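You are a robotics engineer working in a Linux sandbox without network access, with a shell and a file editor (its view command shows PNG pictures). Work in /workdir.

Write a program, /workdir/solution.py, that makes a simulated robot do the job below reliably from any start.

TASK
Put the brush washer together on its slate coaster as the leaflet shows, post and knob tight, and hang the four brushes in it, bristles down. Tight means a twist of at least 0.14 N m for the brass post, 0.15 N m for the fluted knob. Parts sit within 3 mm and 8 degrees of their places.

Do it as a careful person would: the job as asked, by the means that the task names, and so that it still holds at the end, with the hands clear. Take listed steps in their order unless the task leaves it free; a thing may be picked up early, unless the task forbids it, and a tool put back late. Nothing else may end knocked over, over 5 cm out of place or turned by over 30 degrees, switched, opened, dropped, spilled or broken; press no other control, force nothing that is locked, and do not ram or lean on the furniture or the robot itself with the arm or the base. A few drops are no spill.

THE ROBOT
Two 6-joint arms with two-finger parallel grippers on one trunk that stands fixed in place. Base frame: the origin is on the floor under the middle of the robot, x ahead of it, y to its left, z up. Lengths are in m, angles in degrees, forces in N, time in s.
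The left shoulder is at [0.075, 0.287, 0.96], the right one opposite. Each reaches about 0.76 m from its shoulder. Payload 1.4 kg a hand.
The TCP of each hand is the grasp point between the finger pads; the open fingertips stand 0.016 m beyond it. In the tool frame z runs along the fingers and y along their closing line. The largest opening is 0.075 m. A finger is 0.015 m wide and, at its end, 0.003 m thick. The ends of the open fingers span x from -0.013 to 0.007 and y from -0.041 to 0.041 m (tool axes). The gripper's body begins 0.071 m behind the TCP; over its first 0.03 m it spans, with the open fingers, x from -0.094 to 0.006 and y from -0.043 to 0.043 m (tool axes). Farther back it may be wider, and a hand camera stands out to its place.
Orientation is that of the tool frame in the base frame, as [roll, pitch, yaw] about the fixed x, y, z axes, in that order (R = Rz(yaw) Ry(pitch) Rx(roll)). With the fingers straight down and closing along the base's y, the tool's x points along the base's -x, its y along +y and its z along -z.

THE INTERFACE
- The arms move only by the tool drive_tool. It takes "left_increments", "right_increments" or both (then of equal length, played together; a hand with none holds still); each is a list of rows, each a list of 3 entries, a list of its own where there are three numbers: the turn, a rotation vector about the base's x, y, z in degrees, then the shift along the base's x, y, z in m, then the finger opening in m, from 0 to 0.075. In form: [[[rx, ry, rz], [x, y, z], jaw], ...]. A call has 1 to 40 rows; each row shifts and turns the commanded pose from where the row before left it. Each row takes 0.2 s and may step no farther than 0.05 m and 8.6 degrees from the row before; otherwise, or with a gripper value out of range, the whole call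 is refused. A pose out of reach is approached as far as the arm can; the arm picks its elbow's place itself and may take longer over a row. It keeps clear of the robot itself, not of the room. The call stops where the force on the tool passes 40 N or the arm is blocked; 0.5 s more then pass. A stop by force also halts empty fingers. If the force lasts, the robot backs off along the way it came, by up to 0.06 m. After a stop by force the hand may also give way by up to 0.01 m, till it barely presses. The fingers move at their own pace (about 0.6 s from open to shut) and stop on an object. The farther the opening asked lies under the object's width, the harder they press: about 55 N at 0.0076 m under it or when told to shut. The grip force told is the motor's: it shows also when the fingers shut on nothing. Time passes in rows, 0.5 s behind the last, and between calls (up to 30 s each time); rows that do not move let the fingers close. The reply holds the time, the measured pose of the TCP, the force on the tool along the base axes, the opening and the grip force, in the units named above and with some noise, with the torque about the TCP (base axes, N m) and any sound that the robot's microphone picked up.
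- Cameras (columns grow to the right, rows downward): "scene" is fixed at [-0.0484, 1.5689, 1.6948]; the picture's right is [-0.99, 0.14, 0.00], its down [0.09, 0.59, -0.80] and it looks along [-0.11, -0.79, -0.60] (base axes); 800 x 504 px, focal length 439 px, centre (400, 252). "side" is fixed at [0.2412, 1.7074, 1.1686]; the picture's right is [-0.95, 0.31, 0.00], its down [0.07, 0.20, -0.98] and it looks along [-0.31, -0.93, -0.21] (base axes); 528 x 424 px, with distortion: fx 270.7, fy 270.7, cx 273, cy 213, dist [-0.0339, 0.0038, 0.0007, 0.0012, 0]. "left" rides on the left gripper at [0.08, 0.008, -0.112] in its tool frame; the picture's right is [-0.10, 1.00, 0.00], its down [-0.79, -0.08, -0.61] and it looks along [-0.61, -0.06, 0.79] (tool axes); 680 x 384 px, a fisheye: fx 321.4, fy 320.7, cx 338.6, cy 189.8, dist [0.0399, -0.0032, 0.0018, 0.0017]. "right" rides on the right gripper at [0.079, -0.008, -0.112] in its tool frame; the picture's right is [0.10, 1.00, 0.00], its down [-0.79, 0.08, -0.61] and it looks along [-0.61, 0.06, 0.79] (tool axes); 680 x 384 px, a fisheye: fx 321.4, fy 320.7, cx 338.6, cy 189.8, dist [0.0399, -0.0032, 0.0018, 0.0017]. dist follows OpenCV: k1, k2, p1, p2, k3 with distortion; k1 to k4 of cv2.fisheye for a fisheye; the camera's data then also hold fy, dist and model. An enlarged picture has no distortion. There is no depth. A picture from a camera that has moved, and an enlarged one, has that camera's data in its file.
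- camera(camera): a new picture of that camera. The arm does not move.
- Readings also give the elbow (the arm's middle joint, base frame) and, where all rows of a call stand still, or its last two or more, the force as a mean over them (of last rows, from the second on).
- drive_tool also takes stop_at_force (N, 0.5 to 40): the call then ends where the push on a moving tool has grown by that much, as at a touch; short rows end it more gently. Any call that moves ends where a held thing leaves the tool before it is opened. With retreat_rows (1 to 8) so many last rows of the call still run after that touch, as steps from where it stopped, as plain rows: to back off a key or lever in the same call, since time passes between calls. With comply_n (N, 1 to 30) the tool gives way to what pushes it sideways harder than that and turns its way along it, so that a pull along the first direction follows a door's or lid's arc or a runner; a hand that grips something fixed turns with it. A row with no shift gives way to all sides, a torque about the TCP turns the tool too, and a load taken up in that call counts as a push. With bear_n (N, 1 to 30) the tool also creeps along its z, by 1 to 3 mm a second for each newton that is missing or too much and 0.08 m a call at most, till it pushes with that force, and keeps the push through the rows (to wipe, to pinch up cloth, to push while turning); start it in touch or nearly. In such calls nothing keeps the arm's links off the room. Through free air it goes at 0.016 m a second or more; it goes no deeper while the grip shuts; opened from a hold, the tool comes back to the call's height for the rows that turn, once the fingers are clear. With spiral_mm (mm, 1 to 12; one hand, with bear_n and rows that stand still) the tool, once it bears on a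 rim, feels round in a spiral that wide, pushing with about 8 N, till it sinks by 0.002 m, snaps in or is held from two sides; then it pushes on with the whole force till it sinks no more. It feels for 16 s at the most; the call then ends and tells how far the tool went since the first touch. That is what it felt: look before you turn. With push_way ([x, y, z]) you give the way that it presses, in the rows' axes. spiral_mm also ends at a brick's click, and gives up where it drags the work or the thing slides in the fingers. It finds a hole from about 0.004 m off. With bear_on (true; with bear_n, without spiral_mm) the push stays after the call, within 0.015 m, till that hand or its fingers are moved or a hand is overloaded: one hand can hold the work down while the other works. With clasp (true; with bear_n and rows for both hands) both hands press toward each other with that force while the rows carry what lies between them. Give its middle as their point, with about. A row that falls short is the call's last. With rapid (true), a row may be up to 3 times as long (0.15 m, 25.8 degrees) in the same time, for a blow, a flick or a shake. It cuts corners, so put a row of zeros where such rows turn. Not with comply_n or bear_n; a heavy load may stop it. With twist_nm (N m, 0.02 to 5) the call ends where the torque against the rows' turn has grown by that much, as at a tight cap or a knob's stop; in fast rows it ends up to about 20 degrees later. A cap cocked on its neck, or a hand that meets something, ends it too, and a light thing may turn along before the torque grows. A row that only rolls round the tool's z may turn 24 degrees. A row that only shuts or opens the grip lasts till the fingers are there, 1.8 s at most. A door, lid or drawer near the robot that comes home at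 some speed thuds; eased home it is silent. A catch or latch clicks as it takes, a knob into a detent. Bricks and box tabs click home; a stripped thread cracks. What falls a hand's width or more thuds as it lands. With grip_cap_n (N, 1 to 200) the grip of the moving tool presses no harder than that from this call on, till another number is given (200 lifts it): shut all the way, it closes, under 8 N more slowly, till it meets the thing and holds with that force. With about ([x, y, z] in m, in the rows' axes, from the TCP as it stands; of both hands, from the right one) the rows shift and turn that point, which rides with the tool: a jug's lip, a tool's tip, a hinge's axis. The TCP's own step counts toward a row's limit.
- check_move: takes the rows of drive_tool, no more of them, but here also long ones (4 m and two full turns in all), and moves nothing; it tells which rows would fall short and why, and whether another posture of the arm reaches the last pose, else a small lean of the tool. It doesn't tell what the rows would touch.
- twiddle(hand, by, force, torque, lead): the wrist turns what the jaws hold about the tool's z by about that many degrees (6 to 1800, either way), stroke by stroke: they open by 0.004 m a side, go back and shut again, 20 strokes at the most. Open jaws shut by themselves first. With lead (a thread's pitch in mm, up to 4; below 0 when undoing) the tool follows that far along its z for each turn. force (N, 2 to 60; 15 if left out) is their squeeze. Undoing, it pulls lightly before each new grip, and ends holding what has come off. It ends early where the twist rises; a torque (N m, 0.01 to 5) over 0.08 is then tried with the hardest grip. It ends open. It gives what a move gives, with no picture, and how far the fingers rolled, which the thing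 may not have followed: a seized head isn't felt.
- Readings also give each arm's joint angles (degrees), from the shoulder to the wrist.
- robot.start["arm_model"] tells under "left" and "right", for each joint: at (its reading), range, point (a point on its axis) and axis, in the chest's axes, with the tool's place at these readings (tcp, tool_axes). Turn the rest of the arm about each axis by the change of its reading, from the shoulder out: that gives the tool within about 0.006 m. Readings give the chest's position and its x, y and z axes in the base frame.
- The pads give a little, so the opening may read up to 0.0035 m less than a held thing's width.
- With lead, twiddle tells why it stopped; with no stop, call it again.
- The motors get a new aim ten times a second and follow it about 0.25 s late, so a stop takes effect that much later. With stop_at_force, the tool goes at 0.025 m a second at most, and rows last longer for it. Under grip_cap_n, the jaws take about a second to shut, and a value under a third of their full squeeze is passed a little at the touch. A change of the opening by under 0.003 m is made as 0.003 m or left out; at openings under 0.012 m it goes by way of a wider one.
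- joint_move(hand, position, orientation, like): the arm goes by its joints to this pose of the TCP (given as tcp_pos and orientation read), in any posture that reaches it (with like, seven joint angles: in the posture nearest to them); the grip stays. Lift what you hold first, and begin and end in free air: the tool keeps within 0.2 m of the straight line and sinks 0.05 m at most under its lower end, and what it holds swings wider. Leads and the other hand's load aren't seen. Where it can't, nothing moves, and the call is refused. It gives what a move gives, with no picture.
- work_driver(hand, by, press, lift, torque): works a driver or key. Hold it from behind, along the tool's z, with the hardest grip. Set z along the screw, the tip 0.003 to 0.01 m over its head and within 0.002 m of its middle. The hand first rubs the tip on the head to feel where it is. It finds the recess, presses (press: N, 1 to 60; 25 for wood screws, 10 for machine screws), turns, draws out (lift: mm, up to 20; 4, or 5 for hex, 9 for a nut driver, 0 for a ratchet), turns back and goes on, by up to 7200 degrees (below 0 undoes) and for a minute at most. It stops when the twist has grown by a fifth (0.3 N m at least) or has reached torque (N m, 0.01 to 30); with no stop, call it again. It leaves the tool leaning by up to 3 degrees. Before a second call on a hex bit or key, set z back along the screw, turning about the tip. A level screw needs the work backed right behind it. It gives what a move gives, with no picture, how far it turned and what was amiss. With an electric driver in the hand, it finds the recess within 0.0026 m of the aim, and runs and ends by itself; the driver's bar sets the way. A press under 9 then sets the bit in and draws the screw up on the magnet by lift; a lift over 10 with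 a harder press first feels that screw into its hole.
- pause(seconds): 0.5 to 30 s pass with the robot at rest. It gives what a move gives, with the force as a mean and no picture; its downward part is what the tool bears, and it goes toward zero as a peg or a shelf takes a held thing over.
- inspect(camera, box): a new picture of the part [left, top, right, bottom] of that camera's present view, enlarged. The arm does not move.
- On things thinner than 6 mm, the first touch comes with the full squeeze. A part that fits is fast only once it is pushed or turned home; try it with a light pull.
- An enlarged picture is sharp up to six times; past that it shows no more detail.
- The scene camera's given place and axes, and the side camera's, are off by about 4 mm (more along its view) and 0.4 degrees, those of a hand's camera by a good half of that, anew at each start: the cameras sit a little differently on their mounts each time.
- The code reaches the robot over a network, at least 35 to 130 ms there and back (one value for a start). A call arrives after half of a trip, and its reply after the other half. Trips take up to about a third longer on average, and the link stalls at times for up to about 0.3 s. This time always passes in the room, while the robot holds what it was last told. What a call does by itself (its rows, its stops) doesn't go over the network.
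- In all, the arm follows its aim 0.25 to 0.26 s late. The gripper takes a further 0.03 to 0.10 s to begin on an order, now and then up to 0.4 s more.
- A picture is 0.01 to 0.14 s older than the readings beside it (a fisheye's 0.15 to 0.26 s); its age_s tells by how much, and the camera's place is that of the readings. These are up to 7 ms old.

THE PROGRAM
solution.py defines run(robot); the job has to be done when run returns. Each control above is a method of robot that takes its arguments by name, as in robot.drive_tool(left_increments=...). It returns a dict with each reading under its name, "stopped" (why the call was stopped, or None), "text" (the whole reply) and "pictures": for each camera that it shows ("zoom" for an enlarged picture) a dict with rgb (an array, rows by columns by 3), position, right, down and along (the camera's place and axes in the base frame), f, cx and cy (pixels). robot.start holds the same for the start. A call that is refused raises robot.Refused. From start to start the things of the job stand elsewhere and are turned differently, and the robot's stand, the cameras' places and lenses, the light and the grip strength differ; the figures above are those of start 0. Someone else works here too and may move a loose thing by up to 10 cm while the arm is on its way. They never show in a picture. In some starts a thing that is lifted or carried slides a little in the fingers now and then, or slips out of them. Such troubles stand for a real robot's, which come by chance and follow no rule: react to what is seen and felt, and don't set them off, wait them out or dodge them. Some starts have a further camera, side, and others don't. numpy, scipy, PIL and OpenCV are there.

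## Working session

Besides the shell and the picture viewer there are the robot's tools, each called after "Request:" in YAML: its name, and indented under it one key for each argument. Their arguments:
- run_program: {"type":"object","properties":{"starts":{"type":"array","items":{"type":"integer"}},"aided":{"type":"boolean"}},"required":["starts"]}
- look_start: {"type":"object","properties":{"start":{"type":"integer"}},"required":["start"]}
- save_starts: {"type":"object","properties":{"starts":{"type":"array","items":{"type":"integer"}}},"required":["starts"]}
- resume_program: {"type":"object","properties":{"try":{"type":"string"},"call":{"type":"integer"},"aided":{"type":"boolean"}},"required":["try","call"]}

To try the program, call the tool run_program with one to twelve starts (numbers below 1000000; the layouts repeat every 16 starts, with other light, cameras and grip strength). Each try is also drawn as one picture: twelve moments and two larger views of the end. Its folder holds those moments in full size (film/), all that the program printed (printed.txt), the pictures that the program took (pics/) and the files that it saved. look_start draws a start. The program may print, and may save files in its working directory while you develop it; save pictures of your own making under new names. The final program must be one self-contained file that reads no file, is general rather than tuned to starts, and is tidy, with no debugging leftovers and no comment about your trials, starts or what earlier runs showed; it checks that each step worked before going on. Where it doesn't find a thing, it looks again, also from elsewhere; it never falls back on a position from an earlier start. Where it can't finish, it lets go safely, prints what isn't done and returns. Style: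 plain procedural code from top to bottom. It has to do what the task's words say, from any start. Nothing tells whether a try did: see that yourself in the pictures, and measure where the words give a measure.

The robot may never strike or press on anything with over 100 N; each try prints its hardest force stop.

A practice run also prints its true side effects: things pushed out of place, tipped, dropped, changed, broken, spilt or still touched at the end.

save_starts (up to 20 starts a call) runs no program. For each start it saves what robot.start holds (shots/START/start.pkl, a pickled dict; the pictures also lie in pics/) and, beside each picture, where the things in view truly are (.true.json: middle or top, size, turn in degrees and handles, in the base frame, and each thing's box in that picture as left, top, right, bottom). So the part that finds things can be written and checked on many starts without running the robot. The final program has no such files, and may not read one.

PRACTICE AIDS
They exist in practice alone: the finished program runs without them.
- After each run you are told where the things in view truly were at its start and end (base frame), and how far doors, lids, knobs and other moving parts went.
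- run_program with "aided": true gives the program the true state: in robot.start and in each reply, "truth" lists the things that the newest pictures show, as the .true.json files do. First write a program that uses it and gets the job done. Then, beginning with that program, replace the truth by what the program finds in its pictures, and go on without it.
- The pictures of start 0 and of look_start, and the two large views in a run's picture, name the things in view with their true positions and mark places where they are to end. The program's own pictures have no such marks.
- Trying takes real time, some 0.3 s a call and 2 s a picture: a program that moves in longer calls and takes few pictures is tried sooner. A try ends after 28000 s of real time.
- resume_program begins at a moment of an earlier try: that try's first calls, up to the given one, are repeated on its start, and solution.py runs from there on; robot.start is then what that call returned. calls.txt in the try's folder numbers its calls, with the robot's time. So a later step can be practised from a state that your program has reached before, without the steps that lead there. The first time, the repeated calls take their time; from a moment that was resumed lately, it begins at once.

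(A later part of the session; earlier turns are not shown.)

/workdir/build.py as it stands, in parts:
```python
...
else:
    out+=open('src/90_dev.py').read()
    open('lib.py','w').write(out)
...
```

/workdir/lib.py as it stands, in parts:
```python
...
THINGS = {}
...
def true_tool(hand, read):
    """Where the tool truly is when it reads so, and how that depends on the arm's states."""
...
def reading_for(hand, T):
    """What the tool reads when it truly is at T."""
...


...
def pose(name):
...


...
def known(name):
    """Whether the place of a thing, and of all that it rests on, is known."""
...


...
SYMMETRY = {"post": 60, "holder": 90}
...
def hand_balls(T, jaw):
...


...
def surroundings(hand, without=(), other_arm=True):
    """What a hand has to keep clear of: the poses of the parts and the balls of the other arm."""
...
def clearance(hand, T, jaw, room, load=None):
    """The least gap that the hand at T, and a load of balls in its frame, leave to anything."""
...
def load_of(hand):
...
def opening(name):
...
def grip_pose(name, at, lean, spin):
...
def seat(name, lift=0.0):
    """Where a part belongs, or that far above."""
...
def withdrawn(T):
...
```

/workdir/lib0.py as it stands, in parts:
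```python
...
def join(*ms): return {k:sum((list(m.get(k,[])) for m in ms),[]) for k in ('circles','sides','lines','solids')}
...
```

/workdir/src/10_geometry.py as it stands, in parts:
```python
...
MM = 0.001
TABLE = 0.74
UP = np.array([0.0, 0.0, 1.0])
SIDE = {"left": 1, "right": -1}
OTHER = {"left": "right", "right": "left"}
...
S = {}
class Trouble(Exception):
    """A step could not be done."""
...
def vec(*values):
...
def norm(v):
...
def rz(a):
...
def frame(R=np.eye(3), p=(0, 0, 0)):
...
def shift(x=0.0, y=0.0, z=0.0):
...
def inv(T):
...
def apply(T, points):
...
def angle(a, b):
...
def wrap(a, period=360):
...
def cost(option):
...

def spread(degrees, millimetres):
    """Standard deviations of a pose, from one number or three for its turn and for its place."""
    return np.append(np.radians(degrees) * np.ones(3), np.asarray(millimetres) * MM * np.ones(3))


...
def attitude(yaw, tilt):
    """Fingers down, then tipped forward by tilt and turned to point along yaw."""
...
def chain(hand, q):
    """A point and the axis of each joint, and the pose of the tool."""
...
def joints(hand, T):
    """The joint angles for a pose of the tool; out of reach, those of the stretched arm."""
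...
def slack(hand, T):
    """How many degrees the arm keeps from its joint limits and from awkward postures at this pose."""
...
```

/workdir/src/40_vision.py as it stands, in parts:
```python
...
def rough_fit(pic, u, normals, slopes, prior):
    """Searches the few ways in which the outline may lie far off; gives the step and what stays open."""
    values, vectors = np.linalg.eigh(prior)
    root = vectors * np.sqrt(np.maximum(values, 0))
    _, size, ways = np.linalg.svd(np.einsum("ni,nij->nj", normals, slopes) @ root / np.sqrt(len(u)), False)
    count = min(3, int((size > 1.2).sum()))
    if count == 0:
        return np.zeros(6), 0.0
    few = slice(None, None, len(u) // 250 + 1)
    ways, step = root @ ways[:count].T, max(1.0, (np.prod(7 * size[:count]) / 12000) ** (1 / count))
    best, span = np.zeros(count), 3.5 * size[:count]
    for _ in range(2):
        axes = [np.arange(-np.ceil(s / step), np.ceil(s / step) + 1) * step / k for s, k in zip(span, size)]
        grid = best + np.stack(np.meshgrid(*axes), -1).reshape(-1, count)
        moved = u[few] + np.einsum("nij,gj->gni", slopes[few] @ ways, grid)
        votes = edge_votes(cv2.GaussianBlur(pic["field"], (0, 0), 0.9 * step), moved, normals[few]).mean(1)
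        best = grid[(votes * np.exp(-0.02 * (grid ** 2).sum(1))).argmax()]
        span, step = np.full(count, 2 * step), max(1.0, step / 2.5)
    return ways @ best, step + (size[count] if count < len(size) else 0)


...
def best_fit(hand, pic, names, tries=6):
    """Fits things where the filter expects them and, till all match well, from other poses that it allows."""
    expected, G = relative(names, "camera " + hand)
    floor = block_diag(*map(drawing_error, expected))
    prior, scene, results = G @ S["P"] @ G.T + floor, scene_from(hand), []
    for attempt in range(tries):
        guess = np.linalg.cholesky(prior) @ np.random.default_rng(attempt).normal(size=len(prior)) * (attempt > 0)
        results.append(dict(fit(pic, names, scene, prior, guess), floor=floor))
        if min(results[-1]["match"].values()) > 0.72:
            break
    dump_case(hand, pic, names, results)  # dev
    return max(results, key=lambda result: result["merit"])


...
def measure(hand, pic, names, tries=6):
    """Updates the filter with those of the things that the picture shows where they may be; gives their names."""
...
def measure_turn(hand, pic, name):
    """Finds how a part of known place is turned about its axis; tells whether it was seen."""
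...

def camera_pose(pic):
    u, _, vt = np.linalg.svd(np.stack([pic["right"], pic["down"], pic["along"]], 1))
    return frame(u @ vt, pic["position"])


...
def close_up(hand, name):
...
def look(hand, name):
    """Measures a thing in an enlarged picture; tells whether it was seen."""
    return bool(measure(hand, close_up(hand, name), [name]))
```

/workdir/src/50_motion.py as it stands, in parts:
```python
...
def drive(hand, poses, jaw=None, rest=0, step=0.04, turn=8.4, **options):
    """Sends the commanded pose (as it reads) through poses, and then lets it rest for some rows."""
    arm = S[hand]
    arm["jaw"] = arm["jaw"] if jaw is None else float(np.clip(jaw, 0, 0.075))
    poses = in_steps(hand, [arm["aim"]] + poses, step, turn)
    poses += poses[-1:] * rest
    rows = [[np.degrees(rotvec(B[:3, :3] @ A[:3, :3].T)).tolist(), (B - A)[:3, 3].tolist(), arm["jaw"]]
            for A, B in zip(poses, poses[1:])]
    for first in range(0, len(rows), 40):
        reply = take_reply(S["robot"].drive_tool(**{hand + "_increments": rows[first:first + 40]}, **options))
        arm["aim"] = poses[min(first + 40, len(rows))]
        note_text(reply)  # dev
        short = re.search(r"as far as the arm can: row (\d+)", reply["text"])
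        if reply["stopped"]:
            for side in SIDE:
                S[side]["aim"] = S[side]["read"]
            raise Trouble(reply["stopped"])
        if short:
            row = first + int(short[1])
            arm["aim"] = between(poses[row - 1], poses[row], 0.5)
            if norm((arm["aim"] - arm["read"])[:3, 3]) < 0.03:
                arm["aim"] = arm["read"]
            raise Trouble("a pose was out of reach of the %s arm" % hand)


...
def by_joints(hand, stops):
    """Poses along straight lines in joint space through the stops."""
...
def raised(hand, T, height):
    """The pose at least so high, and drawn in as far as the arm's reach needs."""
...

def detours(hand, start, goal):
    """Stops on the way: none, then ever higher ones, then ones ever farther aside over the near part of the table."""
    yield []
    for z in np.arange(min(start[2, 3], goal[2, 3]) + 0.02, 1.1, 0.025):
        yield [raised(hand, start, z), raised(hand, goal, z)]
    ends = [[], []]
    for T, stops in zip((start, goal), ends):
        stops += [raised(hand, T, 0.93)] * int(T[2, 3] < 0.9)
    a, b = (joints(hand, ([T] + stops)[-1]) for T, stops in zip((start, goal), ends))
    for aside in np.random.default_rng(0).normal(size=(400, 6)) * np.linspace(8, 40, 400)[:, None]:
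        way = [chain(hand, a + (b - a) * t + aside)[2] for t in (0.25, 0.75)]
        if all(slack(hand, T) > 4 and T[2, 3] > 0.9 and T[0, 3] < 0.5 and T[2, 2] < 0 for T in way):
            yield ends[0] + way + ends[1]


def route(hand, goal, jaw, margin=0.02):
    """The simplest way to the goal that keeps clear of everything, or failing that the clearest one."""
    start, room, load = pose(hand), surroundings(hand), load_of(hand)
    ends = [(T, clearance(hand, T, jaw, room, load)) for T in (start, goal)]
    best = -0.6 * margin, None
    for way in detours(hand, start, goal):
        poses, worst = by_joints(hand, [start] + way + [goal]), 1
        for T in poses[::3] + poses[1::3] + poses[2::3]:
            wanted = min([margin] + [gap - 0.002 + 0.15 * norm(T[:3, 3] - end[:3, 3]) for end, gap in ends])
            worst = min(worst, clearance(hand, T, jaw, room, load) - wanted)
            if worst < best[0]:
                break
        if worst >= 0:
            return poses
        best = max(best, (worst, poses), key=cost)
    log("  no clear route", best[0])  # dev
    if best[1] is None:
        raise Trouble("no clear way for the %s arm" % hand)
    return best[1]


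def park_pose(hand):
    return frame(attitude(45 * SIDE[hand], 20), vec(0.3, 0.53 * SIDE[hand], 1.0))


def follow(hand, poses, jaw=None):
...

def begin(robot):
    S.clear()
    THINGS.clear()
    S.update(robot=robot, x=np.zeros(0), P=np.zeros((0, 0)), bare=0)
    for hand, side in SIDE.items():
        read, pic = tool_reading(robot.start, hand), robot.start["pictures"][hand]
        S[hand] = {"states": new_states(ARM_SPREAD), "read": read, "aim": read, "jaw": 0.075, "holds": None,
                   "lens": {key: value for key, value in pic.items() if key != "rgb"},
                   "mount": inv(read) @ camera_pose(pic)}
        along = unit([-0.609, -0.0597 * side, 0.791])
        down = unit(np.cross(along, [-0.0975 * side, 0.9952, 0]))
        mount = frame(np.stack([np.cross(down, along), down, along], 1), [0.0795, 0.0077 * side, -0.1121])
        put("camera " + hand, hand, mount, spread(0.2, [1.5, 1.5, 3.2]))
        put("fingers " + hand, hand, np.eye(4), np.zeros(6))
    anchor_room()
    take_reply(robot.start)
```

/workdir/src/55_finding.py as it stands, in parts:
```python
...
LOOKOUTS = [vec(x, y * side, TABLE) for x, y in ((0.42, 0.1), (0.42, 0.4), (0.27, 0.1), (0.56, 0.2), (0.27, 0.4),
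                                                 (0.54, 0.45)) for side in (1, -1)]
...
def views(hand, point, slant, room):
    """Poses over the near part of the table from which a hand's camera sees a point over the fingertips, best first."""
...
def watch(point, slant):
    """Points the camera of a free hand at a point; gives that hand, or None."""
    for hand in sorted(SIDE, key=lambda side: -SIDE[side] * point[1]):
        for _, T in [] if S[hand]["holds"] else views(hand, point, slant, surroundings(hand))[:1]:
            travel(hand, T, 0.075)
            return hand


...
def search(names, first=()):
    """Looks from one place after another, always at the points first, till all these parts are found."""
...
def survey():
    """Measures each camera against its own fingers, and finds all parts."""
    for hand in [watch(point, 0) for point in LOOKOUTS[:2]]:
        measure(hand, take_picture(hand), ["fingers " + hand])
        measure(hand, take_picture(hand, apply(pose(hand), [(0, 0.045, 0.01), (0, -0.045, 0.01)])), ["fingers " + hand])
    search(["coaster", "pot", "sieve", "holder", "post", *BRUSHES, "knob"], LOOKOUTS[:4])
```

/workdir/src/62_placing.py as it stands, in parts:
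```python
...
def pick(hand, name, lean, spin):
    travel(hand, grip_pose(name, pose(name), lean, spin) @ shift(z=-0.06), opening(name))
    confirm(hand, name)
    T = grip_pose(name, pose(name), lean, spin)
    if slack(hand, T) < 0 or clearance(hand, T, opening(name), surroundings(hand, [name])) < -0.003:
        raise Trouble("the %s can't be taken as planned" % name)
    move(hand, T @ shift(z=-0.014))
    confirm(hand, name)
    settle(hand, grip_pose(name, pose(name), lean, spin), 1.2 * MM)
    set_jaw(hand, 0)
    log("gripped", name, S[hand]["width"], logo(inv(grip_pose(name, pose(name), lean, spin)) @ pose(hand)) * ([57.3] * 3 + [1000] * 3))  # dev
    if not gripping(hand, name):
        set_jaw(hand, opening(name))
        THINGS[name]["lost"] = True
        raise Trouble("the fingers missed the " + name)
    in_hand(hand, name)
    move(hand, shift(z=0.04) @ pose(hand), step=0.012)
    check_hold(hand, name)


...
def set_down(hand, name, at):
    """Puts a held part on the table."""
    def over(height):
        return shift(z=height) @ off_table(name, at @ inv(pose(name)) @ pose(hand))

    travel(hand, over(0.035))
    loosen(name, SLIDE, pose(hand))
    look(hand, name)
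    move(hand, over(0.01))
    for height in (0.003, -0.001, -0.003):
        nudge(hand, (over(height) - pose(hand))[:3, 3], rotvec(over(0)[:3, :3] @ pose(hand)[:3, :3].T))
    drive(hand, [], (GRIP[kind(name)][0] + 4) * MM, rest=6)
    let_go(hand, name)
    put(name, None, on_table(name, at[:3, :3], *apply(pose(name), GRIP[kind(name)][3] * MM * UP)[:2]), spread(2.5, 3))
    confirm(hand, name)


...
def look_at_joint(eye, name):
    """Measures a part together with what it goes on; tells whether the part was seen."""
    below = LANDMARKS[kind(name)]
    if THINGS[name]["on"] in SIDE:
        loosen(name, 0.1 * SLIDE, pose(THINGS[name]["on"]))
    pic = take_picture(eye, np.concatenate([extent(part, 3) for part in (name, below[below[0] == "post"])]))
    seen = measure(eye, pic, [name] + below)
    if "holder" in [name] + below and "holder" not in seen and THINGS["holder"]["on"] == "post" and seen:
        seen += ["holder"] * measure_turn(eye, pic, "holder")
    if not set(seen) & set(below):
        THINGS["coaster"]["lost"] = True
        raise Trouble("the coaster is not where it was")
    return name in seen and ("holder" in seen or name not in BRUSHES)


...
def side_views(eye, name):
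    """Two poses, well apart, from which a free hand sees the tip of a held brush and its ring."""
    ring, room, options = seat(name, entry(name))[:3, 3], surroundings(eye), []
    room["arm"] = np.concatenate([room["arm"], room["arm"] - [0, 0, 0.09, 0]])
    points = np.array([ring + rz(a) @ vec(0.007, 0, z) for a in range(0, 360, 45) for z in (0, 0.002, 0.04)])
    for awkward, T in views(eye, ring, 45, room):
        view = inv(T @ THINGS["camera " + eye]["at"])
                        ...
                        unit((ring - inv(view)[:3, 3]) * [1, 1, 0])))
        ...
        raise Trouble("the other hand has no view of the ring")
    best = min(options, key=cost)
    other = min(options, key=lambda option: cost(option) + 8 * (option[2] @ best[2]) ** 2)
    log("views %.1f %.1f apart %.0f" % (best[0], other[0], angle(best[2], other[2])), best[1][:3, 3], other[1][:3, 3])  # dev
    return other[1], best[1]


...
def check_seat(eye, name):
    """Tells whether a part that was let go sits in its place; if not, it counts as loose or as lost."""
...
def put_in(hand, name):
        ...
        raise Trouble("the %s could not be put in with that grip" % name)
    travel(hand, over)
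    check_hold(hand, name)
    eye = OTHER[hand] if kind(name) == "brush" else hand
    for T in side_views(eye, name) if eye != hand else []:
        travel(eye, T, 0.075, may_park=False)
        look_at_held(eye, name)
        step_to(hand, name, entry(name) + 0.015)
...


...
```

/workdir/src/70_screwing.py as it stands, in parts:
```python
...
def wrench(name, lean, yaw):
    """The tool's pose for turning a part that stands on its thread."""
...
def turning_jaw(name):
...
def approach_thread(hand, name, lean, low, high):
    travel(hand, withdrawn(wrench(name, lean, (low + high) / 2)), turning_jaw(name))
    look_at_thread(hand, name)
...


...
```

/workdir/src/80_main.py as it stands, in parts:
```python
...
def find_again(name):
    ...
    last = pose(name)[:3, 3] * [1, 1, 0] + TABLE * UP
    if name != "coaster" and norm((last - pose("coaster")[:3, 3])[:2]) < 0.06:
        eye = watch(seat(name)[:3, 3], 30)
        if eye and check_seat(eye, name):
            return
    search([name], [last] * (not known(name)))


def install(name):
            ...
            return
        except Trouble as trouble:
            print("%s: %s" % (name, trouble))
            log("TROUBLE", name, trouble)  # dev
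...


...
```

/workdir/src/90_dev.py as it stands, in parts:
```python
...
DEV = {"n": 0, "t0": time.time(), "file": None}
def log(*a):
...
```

```bash
cd /workdir; python3 - <<'E'
def sub(p, old, new, n=1):
    s=open(p).read(); assert s.count(old)>=1, (p, old); 
    if n==1: assert s.count(old)==1, (p, old, s.count(old))
    open(p,'w').write(s.replace(old,new))
p='src/50_motion.py'; s=open(p).read()
a=s.index('def detours(hand'); b=s.index('def begin(robot)')
s=s[:a]+'''def detours(hand, start, goal):
    """Stops on the way: none, then ever higher ones, then ones ever farther aside over the near part of the table."""
    yield []
    for z in np.arange(min(start[2, 3], goal[2, 3]) + 0.02, 1.1, 0.025):
        yield [raised(hand, start, z), raised(hand, goal, z)]
    first, last = raised(hand, start, 0.93), raised(hand, goal, 0.93)
    a, b = joints(hand, first), joints(hand, last)
    for aside in np.random.default_rng(0).normal(size=(400, 6)) * np.linspace(8, 40, 400)[:, None]:
        way = [chain(hand, a + (b - a) * t + aside)[2] for t in (0.25, 0.75)]
        if all(slack(hand, T) > 4 and T[2, 3] > 0.9 and T[0, 3] < 0.5 and T[2, 2] < 0 for T in way):
            yield [first, *way, last]


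def route(hand, goal, jaw, margin=0.02):
    """The simplest way to the goal that keeps the margin, or failing that the clearest one; None if there is none."""
    start, room, load = pose(hand), surroundings(hand), load_of(hand)
    ends = [(T, clearance(hand, T, jaw, room, load)) for T in (start, goal)]
    best = -0.6 * margin, None
    for way in detours(hand, start, goal):
        poses, worst = by_joints(hand, [start] + way + [goal]), 1
        for T in poses[::3] + poses[1::3] + poses[2::3]:
            wanted = min([margin] + [gap - 0.002 + 0.15 * norm(T[:3, 3] - end[:3, 3]) for end, gap in ends])
            worst = min(worst, clearance(hand, T, jaw, room, load) - wanted)
            if worst < best[0]:
                break
        if worst >= 0:
            return poses
        best = max(best, (worst, poses), key=cost)
    log("  no clear route", best[0])  # dev
    return best[1]


def park_pose(hand):
    return frame(attitude(45 * SIDE[hand], 20), vec(0.3, 0.53 * SIDE[hand], 1.0))


def park(hand):
    travel(hand, [park_pose(hand)], may_park=False)


def travel(hand, goals, jaw=None, may_park=True):
    """Takes the hand through free air to the first of some true poses that it can get to; the other arm makes way."""
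    width = S[hand]["width"] if jaw is None else max(jaw, S[hand]["width"])
    for goal in goals:
        arm_only = dict(surroundings(hand), things={})
        if may_park and any(
                clearance(hand, T, width, arm_only) < min(0.03, clearance(hand, T, width, dict(arm_only, arm=None)))
                for T in by_joints(hand, [pose(hand), goal])[::-2]):
            park(OTHER[hand])
        poses = route(hand, goal, width)
        if poses:
            return drive(hand, [reading_for(hand, T) for T in poses], jaw, rest=1, step=0.05)
    raise Trouble("no clear way for the %s arm" % hand)


'''+s[b:]
open(p,'w').write(s)
sub(p,'''    poses += poses[-1:] * rest
''','''    poses += poses[-1:] * rest
    dev_leaflet(hand, poses)  # dev
''')
p='src/55_finding.py'
sub(p,'''        for _, T in [] if S[hand]["holds"] else views(hand, point, slant, surroundings(hand))[:1]:
            travel(hand, T, 0.075)
            return hand
''','''        options = [] if S[hand]["holds"] else views(hand, point, slant, surroundings(hand))
        if options:
            travel(hand, [T for _, T in options[:4]], 0.075)
            return hand
''')
sub(p,'''    for hand in [watch(point, 0) for point in LOOKOUTS[:2]]:''','''    for hand in filter(None, [watch(point, 0) for point in LOOKOUTS[:2]]):''')
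p='src/62_placing.py'
sub(p,'travel(hand, grip_pose(name, pose(name), lean, spin) @ shift(z=-0.06), opening(name))','travel(hand, [grip_pose(name, pose(name), lean, spin) @ shift(z=-0.06)], opening(name))')
sub(p,'travel(hand, over(0.035))','travel(hand, [over(0.035)])')
sub(p,'    travel(hand, over)\n','    travel(hand, [over])\n')
sub(p,'''    for T in side_views(eye, name) if eye != hand else []:
        travel(eye, T, 0.075, may_park=False)
''','''    for options in side_views(eye, name) if eye != hand else []:
        travel(eye, [option[1] for option in options[:5]], 0.075, may_park=False)
''')
sub(p,'''    best = min(options, key=cost)
    other = min(options, key=lambda option: cost(option) + 8 * (option[2] @ best[2]) ** 2)
    log("views %.1f %.1f apart %.0f" % (best[0], other[0], angle(best[2], other[2])), best[1][:3, 3], other[1][:3, 3])  # dev
    return other[1], best[1]
''','''    best = sorted(options, key=cost)
    across = sorted(options, key=lambda option: cost(option) + 8 * (option[2] @ best[0][2]) ** 2)
    log("views %.1f %.1f apart %.0f" % (best[0][0], across[0][0], angle(best[0][2], across[0][2])), best[0][1][:3, 3], across[0][1][:3, 3])  # dev
    return across, best
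''')
sub(p,'''    """Two poses, well apart, from which a free hand sees the tip of a held brush and its ring."""''','''    """Poses from which a free hand sees the tip of a held brush and its ring: those across the best, and the best."""''')
sub(p,'''    seen = measure(eye, pic, [name] + below)
    if "holder" in [name] + below and "holder" not in seen and THINGS["holder"]["on"] == "post" and seen:
        seen += ["holder"] * measure_turn(eye, pic, "holder")
''','''    seen = measure_parts(eye, pic, [name] + below)
''')
p='src/70_screwing.py'
sub(p,'travel(hand, withdrawn(wrench(name, lean, (low + high) / 2)), turning_jaw(name))','travel(hand, [withdrawn(wrench(name, lean, (low + high) / 2))], turning_jaw(name))')
p='src/40_vision.py'
sub(p,'''def camera_pose(pic):''','''def measure_parts(hand, pic, names):
    """Measures parts, and allows for those that aren't round having turned; gives the names of those seen."""
    seen = measure(hand, pic, names)
    return seen + [name for name in names if name in SYMMETRY and name not in seen and measure_turn(hand, pic, name)]


def camera_pose(pic):''')
sub(p,'return bool(measure(hand, close_up(hand, name), [name]))','return bool(measure_parts(hand, close_up(hand, name), [name]))')
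sub(p,'''    values, vectors = np.linalg.eigh(prior)
    root = vectors * np.sqrt(np.maximum(values, 0))
''','''    root = matrix_root(prior)
''')
sub(p,'np.linalg.cholesky(prior) @','matrix_root(prior) @')
sub('src/10_geometry.py','''def spread(degrees''','''def matrix_root(P):
    values, vectors = np.linalg.eigh(P)
    return vectors * np.sqrt(np.maximum(values, 0))


def spread(degrees''')
p='src/80_main.py'
sub(p,'''    if name != "coaster" and norm((last - pose("coaster")[:3, 3])[:2]) < 0.06:
        eye = watch(seat(name)[:3, 3], 30)
        if eye and check_seat(eye, name):
            return
''','''    for slant in (30, 50) if name != "coaster" and norm((last - pose("coaster")[:3, 3])[:2]) < 0.06 else ():
        eye = watch(seat(name)[:3, 3], slant)
        if eye and (check_seat(eye, name) or known(name)):
            return
''')
sub(p,'search([name], [last] * (not known(name)))','search([name], [last])')
sub(p,'''        except Trouble as trouble:
            print("%s: %s" % (name, trouble))''','''        except (Trouble, S["robot"].Refused) as trouble:
            print("%s: %s" % (name, trouble))''')
sub(p,'''        except Trouble as trouble:
            print("While''','''        except (Trouble, S["robot"].Refused) as trouble:
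            print("While''')
sub(p,'''    except Trouble as trouble:
        print("Stopped, as I %s. Not done: %s." % (trouble, ", ".join(left)))''','''    except (Trouble, robot.Refused) as trouble:
        print("Stopped: %s. Not done: %s." % (trouble, ", ".join(left)))''')
open('src/90_dev.py','a').write('''

def dev_leaflet(hand, poses):
    for t in (DEV.get("truth") or []) + S["reply"].get("truth", []):
        if t["name"] == "leaflet": DEV["leaflet"] = t
    t = DEV.get("leaflet")
    if t:
        d = rz(wrap(t["yaw"] + 90, 180))[:, 0]
        up = d * 0.5 + UP * 0.866
        B = frame(np.stack([up, np.cross(np.cross(up, rz(90) @ d), up), np.cross(up, rz(90) @ d)], 1), np.array(t["centre"]) * [1, 1, 0] - 0.0965 * d + TABLE * UP + 0.15 * up)
        gap = 1
        for T in poses[::2] + poses[-1:]:
            balls = hand_balls(true_tool(hand, T)[0], S[hand]["jaw"])
            q = np.maximum(abs(apply(inv(B), balls[:, :3])) - [0.15, 0.21, 0.002], 0)
            gap = min(gap, (np.linalg.norm(q, axis=1) - balls[:, 3]).min())
        if gap < min(0.03, DEV.get("leaf_gap", 1) - 0.002):
            DEV["leaf_gap"] = gap
            log("LEAFLET gap %.0f mm" % (gap / MM), hand, poses[-1][:3, 3])
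''')
E
sed -i 's/grep -h TROUBLE/grep -hE "TROUBLE|LEAFLET"/' sm; grep -n "follow(" src/*.py; python3 build.py; python3 names.py
```

```text
unused: ['ConvexHull', '_', 'put_truth', 'restore', 'run']
long lines: [1869, 1884, 1888, 1897, 1922, 1941, 1942, 1948, 1951, 1961]
```

Request:
run_program:
  starts: [16,17,18,19,20,21,22,23,24,25,26,27]
  aided: true

```text
start 16: the program ran to its end; ended at 596 s after 440 calls; force stops 0; side effects: none; picture: runs/027_start16/film.png
truly, at the start (base frame, m): slate coaster middle [0.388, -0.022, 0.751], turned 1.0 degrees; steel rinsing pot middle [0.593, -0.163, 0.768], turned -94.0 degrees; sieve plate middle [0.557, -0.002, 0.76], turned 24.0 degrees; brush holder middle [0.438, 0.276, 0.751], turned 58.0 degrees; wash brush middle [0.487, -0.272, 0.76], turned -97.0 degrees; wash brush middle [0.482, -0.316, 0.76], turned -97.0 degrees; wash brush middle [0.476, -0.36, 0.76], turned -97.0 degrees; wash brush middle [0.47, -0.403, 0.76], turned -97.0 degrees; brass post middle [0.599, 0.276, 0.788], turned -87.0 degrees; fluted knob middle [0.489, -0.187, 0.749], turned -84.0 degrees; brush rest middle [0.479, -0.338, 0.751], turned -7.0 degrees; post block middle [0.599, 0.276, 0.752], turned -87.0 degrees
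truly, at the end (base frame, m): slate coaster middle [0.388, -0.022, 0.751], turned 1.0 degrees; steel rinsing pot middle [0.387, -0.022, 0.784], turned -128.0 degrees; sieve plate middle [0.388, -0.022, 0.78], turned -40.0 degrees; brush holder middle [0.387, -0.021, 0.863], turned -176.0 degrees; wash brush middle [0.487, -0.272, 0.76], turned -97.0 degrees; wash brush middle [0.482, -0.316, 0.76], turned -97.0 degrees; wash brush middle [0.476, -0.36, 0.76], turned -98.0 degrees; wash brush middle [0.349, -0.145, 0.746], turned -97.0 degrees; brass post middle [0.387, -0.022, 0.842], turned -177.0 degrees; fluted knob middle [0.387, -0.022, 0.883], turned 87.0 degrees; brush rest middle [0.479, -0.338, 0.751], turned -7.0 degrees
brush 1: a pose was out of reach of the left arm
brush 1: a pose was out of reach of the left arm
brush 1: a pose was out of reach of the left arm
brush 1: a pose was out of reach of the left arm
brush 1: a pose was out of reach of the left arm
brush 1: a pose was out of reach of the left arm
brush 1: a pose was out of reach of the left arm
brush 1: a pose was out of reach of the left arm
Stopped: gave up on the brush 1. Not done: brush 1, brush 2, brush 3, brush 4.

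start 17: the program ran to its end; ended at 755 s after 541 calls; force stops 0; side effects: none; picture: runs/027_start17/film.png
truly, at the start (base frame, m): slate coaster middle [0.323, 0.071, 0.751], turned 25.0 degrees; steel rinsing pot middle [0.283, 0.27, 0.768], turned 178.0 degrees; sieve plate middle [0.54, 0.122, 0.76], turned 137.0 degrees; brush holder middle [0.369, 0.433, 0.751], turned -172.0 degrees; wash brush middle [0.422, -0.112, 0.76], turned -85.0 degrees; wash brush middle [0.426, -0.156, 0.76], turned -85.0 degrees; wash brush middle [0.429, -0.2, 0.76], turned -85.0 degrees; wash brush middle [0.433, -0.244, 0.76], turned -85.0 degrees; brass post middle [0.466, 0.339, 0.788], turned -52.0 degrees; fluted knob middle [0.579, -0.057, 0.749], turned -153.0 degrees; post block middle [0.466, 0.339, 0.752], turned -52.0 degrees; brush rest middle [0.427, -0.178, 0.751], turned 5.0 degrees
truly, at the end (base frame, m): slate coaster middle [0.323, 0.071, 0.751], turned 25.0 degrees; steel rinsing pot middle [0.323, 0.071, 0.784], turned 121.0 degrees; sieve plate middle [0.322, 0.071, 0.78], turned 63.0 degrees; brush holder middle [0.323, 0.071, 0.863], turned -74.0 degrees; wash brush middle [0.35, 0.078, 0.872], turned -75.0 degrees; wash brush middle [0.331, 0.043, 0.872], turned -14.0 degrees; wash brush middle [0.296, 0.062, 0.872], turned 10.0 degrees; wash brush middle [0.316, 0.098, 0.872], turned -48.0 degrees; brass post middle [0.323, 0.071, 0.842], turned 173.0 degrees; fluted knob middle [0.323, 0.071, 0.883], turned 7.0 degrees; post block middle [0.46, 0.34, 0.752], turned -51.0 degrees; leaflet middle [0.702, 0.439, 0.873], turned -98.0 degrees; brush rest middle [0.427, -0.178, 0.751], turned 5.0 degrees
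The brush washer is together and the four brushes hang in it.

start 18: the program ran to its end; ended at 694 s after 501 calls; force stops 0; side effects: none; picture: runs/027_start18/film.png
truly, at the start (base frame, m): slate coaster middle [0.35, 0.003, 0.751], turned 74.0 degrees; steel rinsing pot middle [0.304, 0.358, 0.768], turned 173.0 degrees; sieve plate middle [0.388, 0.171, 0.76], turned -73.0 degrees; brush holder middle [0.316, 0.538, 0.751], turned -95.0 degrees; wash brush middle [0.414, -0.187, 0.76], turned -85.0 degrees; wash brush middle [0.417, -0.231, 0.76], turned -85.0 degrees; wash brush middle [0.421, -0.275, 0.76], turned -85.0 degrees; wash brush middle [0.424, -0.318, 0.76], turned -85.0 degrees; brass post middle [0.432, 0.397, 0.788], turned -62.0 degrees; fluted knob middle [0.474, 0.0, 0.749], turned 1.0 degrees; brush rest middle [0.419, -0.253, 0.751], turned 5.0 degrees; post block middle [0.432, 0.397, 0.752], turned -62.0 degrees; leaflet middle [0.608, 0.316, 0.873], turned -83.0 degrees
truly, at the end (base frame, m): slate coaster middle [0.35, 0.003, 0.751], turned 74.0 degrees; steel rinsing pot middle [0.351, 0.004, 0.784], turned 74.0 degrees; sieve plate middle [0.351, 0.005, 0.78], turned -125.0 degrees; brush holder middle [0.351, 0.004, 0.863], turned 12.0 degrees; wash brush middle [0.378, 0.01, 0.872], turned -27.0 degrees; wash brush middle [0.377, -0.123, 0.747], turned -84.0 degrees; wash brush middle [0.42, -0.273, 0.76], turned -85.0 degrees; wash brush middle [0.345, 0.031, 0.872], turned -15.0 degrees; brass post middle [0.351, 0.004, 0.842], turned -152.0 degrees; fluted knob middle [0.351, 0.004, 0.883], turned 138.0 degrees; post block middle [0.428, 0.395, 0.752], turned -62.0 degrees; brush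 rest middle [0.419, -0.252, 0.751], turned 5.0 degrees; leaflet middle [0.608, 0.316, 0.873], turned -83.0 degrees
brush 3: a pose was out of reach of the left arm
brush 3: a pose was out of reach of the left arm
brush 3: a pose was out of reach of the left arm
brush 3: a pose was out of reach of the left arm
brush 3: a pose was out of reach of the left arm
brush 3: a pose was out of reach of the left arm
brush 3: a pose was out of reach of the left arm
brush 3: a pose was out of reach of the left arm
Stopped: gave up on the brush 3. Not done: brush 3, brush 4.

start 19: the program ran to its end; ended at 696 s after 520 calls; force stops 0; side effects: none; picture: runs/027_start19/film.png
truly, at the start (base frame, m): slate coaster middle [0.238, 0.044, 0.751], turned 83.0 degrees; steel rinsing pot middle [0.227, 0.236, 0.768], turned 118.0 degrees; sieve plate middle [0.467, 0.116, 0.76], turned 8.0 degrees; brush holder middle [0.441, 0.516, 0.751], turned 179.0 degrees; wash brush middle [0.433, -0.179, 0.76], turned -97.0 degrees; wash brush middle [0.427, -0.222, 0.76], turned -97.0 degrees; wash brush middle [0.422, -0.266, 0.76], turned -97.0 degrees; wash brush middle [0.417, -0.31, 0.76], turned -97.0 degrees; brass post middle [0.34, 0.284, 0.788], turned -90.0 degrees; fluted knob middle [0.401, -0.049, 0.749], turned -168.0 degrees; post block middle [0.34, 0.284, 0.752], turned -90.0 degrees; brush rest middle [0.425, -0.244, 0.751], turned -7.0 degrees; leaflet middle [0.646, 0.391, 0.873], turned -85.0 degrees
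truly, at the end (base frame, m): slate coaster middle [0.238, 0.044, 0.751], turned 82.0 degrees; steel rinsing pot middle [0.238, 0.044, 0.784], turned 25.0 degrees; sieve plate middle [0.238, 0.044, 0.78], turned -150.0 degrees; brush holder middle [0.238, 0.044, 0.863], turned -117.0 degrees; wash brush middle [0.272, -0.101, 0.746], turned -66.0 degrees; wash brush middle [0.427, -0.222, 0.76], turned -97.0 degrees; wash brush middle [0.422, -0.266, 0.76], turned -97.0 degrees; wash brush middle [0.225, 0.02, 0.872], turned -20.0 degrees; brass post middle [0.238, 0.044, 0.842], turned 123.0 degrees; post block middle [0.335, 0.284, 0.752], turned -90.0 degrees; brush rest middle [0.425, -0.244, 0.751], turned -7.0 degrees
brush 2: a pose was out of reach of the left arm
brush 2: a pose was out of reach of the left arm
brush 2: a pose was out of reach of the left arm
brush 2: a pose was out of reach of the left arm
brush 2: a pose was out of reach of the left arm
brush 2: a pose was out of reach of the left arm
brush 2: a pose was out of reach of the left arm
brush 2: a pose was out of reach of the left arm
Stopped: gave up on the brush 2. Not done: brush 2, brush 3, brush 4.
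While clearing the left hand: a pose was out of reach of the left arm

start 20: the program ran to its end; ended at 856 s after 609 calls; force stops 0; side effects: none; picture: runs/027_start20/film.png
truly, at the start (base frame, m): slate coaster middle [0.385, 0.06, 0.751], turned -43.0 degrees; steel rinsing pot middle [0.331, 0.241, 0.768], turned 101.0 degrees; sieve plate middle [0.472, 0.268, 0.76], turned 76.0 degrees; brush holder middle [0.361, 0.384, 0.751], turned 165.0 degrees; wash brush middle [0.554, -0.111, 0.76], turned -92.0 degrees; wash brush middle [0.552, -0.154, 0.76], turned -92.0 degrees; wash brush middle [0.55, -0.198, 0.76], turned -92.0 degrees; wash brush middle [0.548, -0.242, 0.76], turned -92.0 degrees; brass post middle [0.522, 0.371, 0.788], turned -130.0 degrees; fluted knob middle [0.601, -0.001, 0.749], turned 171.0 degrees; post block middle [0.522, 0.371, 0.752], turned -130.0 degrees; leaflet middle [0.717, 0.271, 0.873], turned -91.0 degrees; brush rest middle [0.551, -0.176, 0.751], turned -2.0 degrees
truly, at the end (base frame, m): slate coaster middle [0.385, 0.06, 0.751], turned -44.0 degrees; steel rinsing pot middle [0.384, 0.06, 0.784], turned 49.0 degrees; sieve plate middle [0.383, 0.061, 0.78], turned -7.0 degrees; brush holder middle [0.383, 0.06, 0.863], turned -96.0 degrees; wash brush middle [0.386, 0.088, 0.872], turned -65.0 degrees; wash brush middle [0.355, 0.062, 0.872], turned -22.0 degrees; wash brush middle [0.381, 0.032, 0.872], turned -71.0 degrees; wash brush middle [0.411, 0.056, 0.872], turned -17.0 degrees; brass post middle [0.384, 0.06, 0.842], turned 115.0 degrees; fluted knob middle [0.384, 0.06, 0.883], turned -53.0 degrees; post block middle [0.516, 0.37, 0.752], turned -130.0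 degrees
The brush washer is together and the four brushes hang in it.

start 21: the program ran to its end; ended at 698 s after 516 calls; force stops 0; side effects: none; picture: runs/027_start21/film.png
truly, at the start (base frame, m): slate coaster middle [0.384, 0.067, 0.751], turned -92.0 degrees; steel rinsing pot middle [0.309, 0.235, 0.768], turned 4.0 degrees; sieve plate middle [0.512, 0.232, 0.76], turned -8.0 degrees; brush holder middle [0.455, 0.458, 0.751], turned -123.0 degrees; wash brush middle [0.378, -0.152, 0.76], turned -122.0 degrees; wash brush middle [0.355, -0.189, 0.76], turned -122.0 degrees; wash brush middle [0.332, -0.227, 0.76], turned -122.0 degrees; wash brush middle [0.309, -0.264, 0.76], turned -122.0 degrees; brass post middle [0.51, 0.36, 0.788], turned -90.0 degrees; fluted knob middle [0.52, -0.063, 0.749], turned -55.0 degrees; brush rest middle [0.343, -0.208, 0.751], turned -32.0 degrees; post block middle [0.51, 0.36, 0.752], turned -90.0 degrees; leaflet middle [0.766, 0.253, 0.873], turned -86.0 degrees
truly, at the end (base frame, m): slate coaster middle [0.384, 0.067, 0.751], turned -93.0 degrees; steel rinsing pot middle [0.383, 0.067, 0.784], turned -76.0 degrees; sieve plate middle [0.384, 0.067, 0.78], turned -89.0 degrees; brush holder middle [0.383, 0.068, 0.863], turned -13.0 degrees; wash brush middle [0.389, 0.095, 0.872], turned -45.0 degrees; wash brush middle [0.376, 0.04, 0.872], turned -25.0 degrees; wash brush middle [0.356, 0.074, 0.872], turned -49.0 degrees; wash brush middle [0.41, 0.062, 0.872], turned -55.0 degrees; brass post middle [0.383, 0.067, 0.842], turned 136.0 degrees; fluted knob middle [0.383, 0.067, 0.883], turned 104.0 degrees; post block middle [0.503, 0.36, 0.752], turned -90.0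 degrees; brush rest middle [0.343, -0.206, 0.751], turned -31.0 degrees
knob: the knob is not where it was
The brush washer is together and the four brushes hang in it.

start 22: the program ran to its end; ended at 853 s after 614 calls; force stops 0; side effects: none; picture: runs/027_start22/film.png
truly, at the start (base frame, m): slate coaster middle [0.47, -0.202, 0.751], turned -4.0 degrees; steel rinsing pot middle [0.277, -0.153, 0.768], turned -99.0 degrees; sieve plate middle [0.407, 0.01, 0.76], turned -104.0 degrees; brush holder middle [0.288, 0.088, 0.751], turned -81.0 degrees; wash brush middle [0.432, -0.369, 0.76], turned -87.0 degrees; wash brush middle [0.434, -0.413, 0.76], turned -87.0 degrees; wash brush middle [0.436, -0.457, 0.76], turned -87.0 degrees; wash brush middle [0.438, -0.501, 0.76], turned -87.0 degrees; brass post middle [0.558, 0.105, 0.788], turned -87.0 degrees; fluted knob middle [0.313, -0.326, 0.749], turned 98.0 degrees; brush rest middle [0.435, -0.435, 0.751], turned 3.0 degrees; post block middle [0.558, 0.105, 0.752], turned -87.0 degrees
truly, at the end (base frame, m): slate coaster middle [0.47, -0.202, 0.751], turned -4.0 degrees; steel rinsing pot middle [0.47, -0.201, 0.784], turned 163.0 degrees; sieve plate middle [0.47, -0.202, 0.78], turned 166.0 degrees; brush holder middle [0.47, -0.202, 0.863], turned 48.0 degrees; wash brush middle [0.49, -0.22, 0.872], turned -42.0 degrees; wash brush middle [0.488, -0.181, 0.872], turned -131.0 degrees; wash brush middle [0.45, -0.223, 0.872], turned -128.0 degrees; wash brush middle [0.449, -0.183, 0.872], turned -158.0 degrees; brass post middle [0.47, -0.201, 0.842], turned 180.0 degrees; fluted knob middle [0.47, -0.201, 0.883], turned -69.0 degrees; brush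 rest middle [0.435, -0.436, 0.751], turned 2.0 degrees
brush 2: a pose was out of reach of the right arm
brush 4: the brush 4 does not sit in its place
The brush washer is together and the four brushes hang in it.

start 23: the program ran to its end; ended at 852 s after 589 calls; force stops 0; side effects: none; picture: runs/027_start23/film.png
truly, at the start (base frame, m): slate coaster middle [0.467, -0.032, 0.751], turned 180.0 degrees; steel rinsing pot middle [0.371, 0.253, 0.768], turned 32.0 degrees; sieve plate middle [0.547, 0.211, 0.76], turned -128.0 degrees; brush holder middle [0.451, 0.492, 0.751], turned -68.0 degrees; wash brush middle [0.412, -0.22, 0.76], turned -84.0 degrees; wash brush middle [0.417, -0.264, 0.76], turned -84.0 degrees; wash brush middle [0.422, -0.307, 0.76], turned -84.0 degrees; wash brush middle [0.426, -0.351, 0.76], turned -84.0 degrees; brass post middle [0.584, 0.377, 0.788], turned -122.0 degrees; fluted knob middle [0.606, 0.08, 0.749], turned -14.0 degrees; brush rest middle [0.419, -0.286, 0.751], turned 6.0 degrees; post block middle [0.584, 0.377, 0.752], turned -122.0 degrees
truly, at the end (base frame, m): slate coaster middle [0.467, -0.032, 0.751], turned 180.0 degrees; steel rinsing pot middle [0.467, -0.032, 0.784], turned 122.0 degrees; sieve plate middle [0.467, -0.031, 0.78], turned -46.0 degrees; brush holder middle [0.467, -0.032, 0.863], turned 55.0 degrees; wash brush middle [0.483, -0.008, 0.872], turned -60.0 degrees; wash brush middle [0.49, -0.047, 0.872], turned -65.0 degrees; wash brush middle [0.451, -0.055, 0.872], turned -74.0 degrees; wash brush middle [0.444, -0.016, 0.872], turned -80.0 degrees; brass post middle [0.467, -0.032, 0.842], turned -75.0 degrees; fluted knob middle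 [0.467, -0.032, 0.883], turned 127.0 degrees; brush rest middle [0.419, -0.285, 0.751], turned 6.0 degrees; post block middle [0.576, 0.376, 0.752], turned -122.0 degrees
The brush washer is together and the four brushes hang in it.

start 24: the program ran to its end; ended at 374 s after 290 calls; force stops 0; side effects: none; picture: runs/027_start24/film.png
truly, at the start (base frame, m): slate coaster middle [0.429, 0.033, 0.751], turned 65.0 degrees; steel rinsing pot middle [0.245, 0.229, 0.768], turned 127.0 degrees; sieve plate middle [0.381, 0.319, 0.76], turned -100.0 degrees; brush holder middle [0.346, 0.621, 0.751], turned -39.0 degrees; wash brush middle [0.449, -0.11, 0.76], turned -107.0 degrees; wash brush middle [0.436, -0.152, 0.76], turned -107.0 degrees; wash brush middle [0.423, -0.194, 0.76], turned -107.0 degrees; wash brush middle [0.41, -0.236, 0.76], turned -107.0 degrees; brass post middle [0.414, 0.442, 0.788], turned -57.0 degrees; fluted knob middle [0.213, 0.088, 0.749], turned -9.0 degrees; post block middle [0.414, 0.442, 0.752], turned -57.0 degrees; brush rest middle [0.429, -0.173, 0.751], turned -17.0 degrees; leaflet middle [0.628, 0.416, 0.873], turned -78.0 degrees
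truly, at the end (base frame, m): slate coaster middle [0.429, 0.033, 0.751], turned 65.0 degrees; steel rinsing pot middle [0.43, 0.033, 0.784], turned -127.0 degrees; sieve plate middle [0.43, 0.033, 0.78], turned -14.0 degrees; brush holder middle [0.429, 0.033, 0.863], turned -159.0 degrees; wash brush middle [0.449, -0.11, 0.76], turned -107.0 degrees; wash brush middle [0.436, -0.152, 0.76], turned -107.0 degrees; wash brush middle [0.423, -0.194, 0.76], turned -107.0 degrees; wash brush middle [0.41, -0.236, 0.76], turned -107.0 degrees; brass post middle [0.43, 0.033, 0.842], turned 23.0 degrees; post block middle [0.409, 0.439, 0.752], turned -58.0 degrees; leaflet middle [0.628, 0.416, 0.873], turned -78.0 degrees; brush rest middle [0.429, -0.173, 0.751], turned -17.0 degrees
holder: the holder is not where it was
knob: stopped in row 10 (left hand): the arm was blocked (arm near the robot's body); the commanded pose is now the measured one
knob: a pose was out of reach of the left arm
knob: a pose was out of reach of the left arm
knob: a pose was out of reach of the left arm
knob: a pose was out of reach of the left arm
knob: a pose was out of reach of the left arm
knob: a pose was out of reach of the left arm
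knob: a pose was out of reach of the left arm
Stopped: gave up on the knob. Not done: knob, brush 1, brush 2, brush 3, brush 4.

start 25: the program ran to its end; ended at 797 s after 596 calls; force stops 0; side effects: none; picture: runs/027_start25/film.png
truly, at the start (base frame, m): slate coaster middle [0.446, 0.059, 0.751], turned 129.0 degrees; steel rinsing pot middle [0.361, 0.238, 0.768], turned 49.0 degrees; sieve plate middle [0.612, 0.12, 0.76], turned 94.0 degrees; brush holder middle [0.455, 0.469, 0.751], turned -110.0 degrees; wash brush middle [0.418, -0.212, 0.76], turned -65.0 degrees; wash brush middle [0.436, -0.252, 0.76], turned -65.0 degrees; wash brush middle [0.455, -0.292, 0.76], turned -65.0 degrees; wash brush middle [0.473, -0.332, 0.76], turned -65.0 degrees; brass post middle [0.484, 0.354, 0.788], turned -105.0 degrees; fluted knob middle [0.638, -0.052, 0.749], turned -134.0 degrees; post block middle [0.484, 0.354, 0.752], turned -105.0 degrees; brush rest middle [0.446, -0.272, 0.751], turned 25.0 degrees
truly, at the end (base frame, m): slate coaster middle [0.446, 0.059, 0.751], turned 128.0 degrees; steel rinsing pot middle [0.446, 0.06, 0.784], turned -39.0 degrees; sieve plate middle [0.445, 0.06, 0.78], turned 21.0 degrees; brush holder middle [0.445, 0.06, 0.863], turned -8.0 degrees; wash brush middle [0.473, 0.057, 0.872], turned -44.0 degrees; wash brush middle [0.417, 0.064, 0.872], turned -39.0 degrees; wash brush middle [0.442, 0.032, 0.872], turned -41.0 degrees; wash brush middle [0.449, 0.088, 0.872], turned -55.0 degrees; brass post middle [0.446, 0.06, 0.842], turned 127.0 degrees; fluted knob middle [0.446, 0.06, 0.883], turned 18.0 degrees; post block middle [0.478, 0.354, 0.752], turned -106.0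 degrees; brush rest middle [0.444, -0.271, 0.751], turned 25.0 degrees
sieve: stopped in row 6 (left hand): the held thing left the tool; the commanded pose is now the measured one
brush 1: the brush 1 is not where it was
The brush washer is together and the four brushes hang in it.

start 26: the program ran to its end; ended at 777 s after 574 calls; force stops 0; side effects: none; picture: runs/027_start26/film.png
truly, at the start (base frame, m): slate coaster middle [0.486, 0.087, 0.751], turned 127.0 degrees; steel rinsing pot middle [0.352, 0.265, 0.768], turned -125.0 degrees; sieve plate middle [0.498, 0.274, 0.76], turned -74.0 degrees; brush holder middle [0.41, 0.515, 0.751], turned 174.0 degrees; wash brush middle [0.504, -0.098, 0.76], turned -104.0 degrees; wash brush middle [0.493, -0.141, 0.76], turned -104.0 degrees; wash brush middle [0.482, -0.183, 0.76], turned -104.0 degrees; wash brush middle [0.471, -0.226, 0.76], turned -104.0 degrees; brass post middle [0.407, 0.41, 0.788], turned -73.0 degrees; fluted knob middle [0.315, 0.061, 0.749], turned -145.0 degrees; post block middle [0.407, 0.41, 0.752], turned -73.0 degrees; brush rest middle [0.487, -0.162, 0.751], turned -14.0 degrees
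truly, at the end (base frame, m): slate coaster middle [0.486, 0.087, 0.751], turned 127.0 degrees; steel rinsing pot middle [0.485, 0.087, 0.784], turned 92.0 degrees; sieve plate middle [0.485, 0.086, 0.78], turned 142.0 degrees; brush holder middle [0.485, 0.087, 0.863], turned -170.0 degrees; wash brush middle [0.512, 0.092, 0.872], turned -70.0 degrees; wash brush middle [0.457, 0.082, 0.872], turned -83.0 degrees; wash brush middle [0.489, 0.059, 0.872], turned -76.0 degrees; wash brush middle [0.479, 0.114, 0.872], turned -69.0 degrees; brass post middle [0.485, 0.087, 0.842], turned 58.0 degrees; fluted knob middle [0.485, 0.087, 0.883], turned -69.0 degrees; post block middle [0.402, 0.408, 0.752], turned -73.0 degrees
The brush washer is together and the four brushes hang in it.

start 27: the program ran to its end; ended at 772 s after 553 calls; force stops 0; side effects: none; picture: runs/027_start27/film.png
truly, at the start (base frame, m): slate coaster middle [0.392, -0.021, 0.751], turned -168.0 degrees; steel rinsing pot middle [0.224, 0.271, 0.768], turned 71.0 degrees; sieve plate middle [0.399, 0.2, 0.76], turned -89.0 degrees; brush holder middle [0.416, 0.463, 0.751], turned 37.0 degrees; wash brush middle [0.422, -0.223, 0.76], turned -105.0 degrees; wash brush middle [0.411, -0.266, 0.76], turned -105.0 degrees; wash brush middle [0.399, -0.308, 0.76], turned -105.0 degrees; wash brush middle [0.388, -0.351, 0.76], turned -105.0 degrees; brass post middle [0.513, 0.256, 0.788], turned -115.0 degrees; fluted knob middle [0.312, 0.115, 0.749], turned 156.0 degrees; post block middle [0.513, 0.256, 0.752], turned -115.0 degrees; brush rest middle [0.405, -0.287, 0.751], turned -15.0 degrees; leaflet middle [0.682, 0.293, 0.873], turned -87.0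 degrees
truly, at the end (base frame, m): slate coaster middle [0.392, -0.021, 0.751], turned -168.0 degrees; steel rinsing pot middle [0.392, -0.02, 0.784], turned -112.0 degrees; sieve plate middle [0.392, -0.021, 0.78], turned 119.0 degrees; brush holder middle [0.392, -0.02, 0.863], turned 64.0 degrees; wash brush middle [0.38, -0.044, 0.872], turned -96.0 degrees; wash brush middle [0.418, -0.032, 0.872], turned -29.0 degrees; wash brush middle [0.405, 0.006, 0.872], turned -57.0 degrees; wash brush middle [0.367, -0.007, 0.872], turned -82.0 degrees; brass post middle [0.392, -0.02, 0.842], turned 50.0 degrees; fluted knob middle [0.392, -0.02, 0.883], turned -132.0 degrees; brush rest middle [0.404, -0.286, 0.751], turned -15.0 degrees; post block middle [0.505, 0.258, 0.752], turned -115.0 degrees
The brush washer is together and the four brushes hang in it.
```

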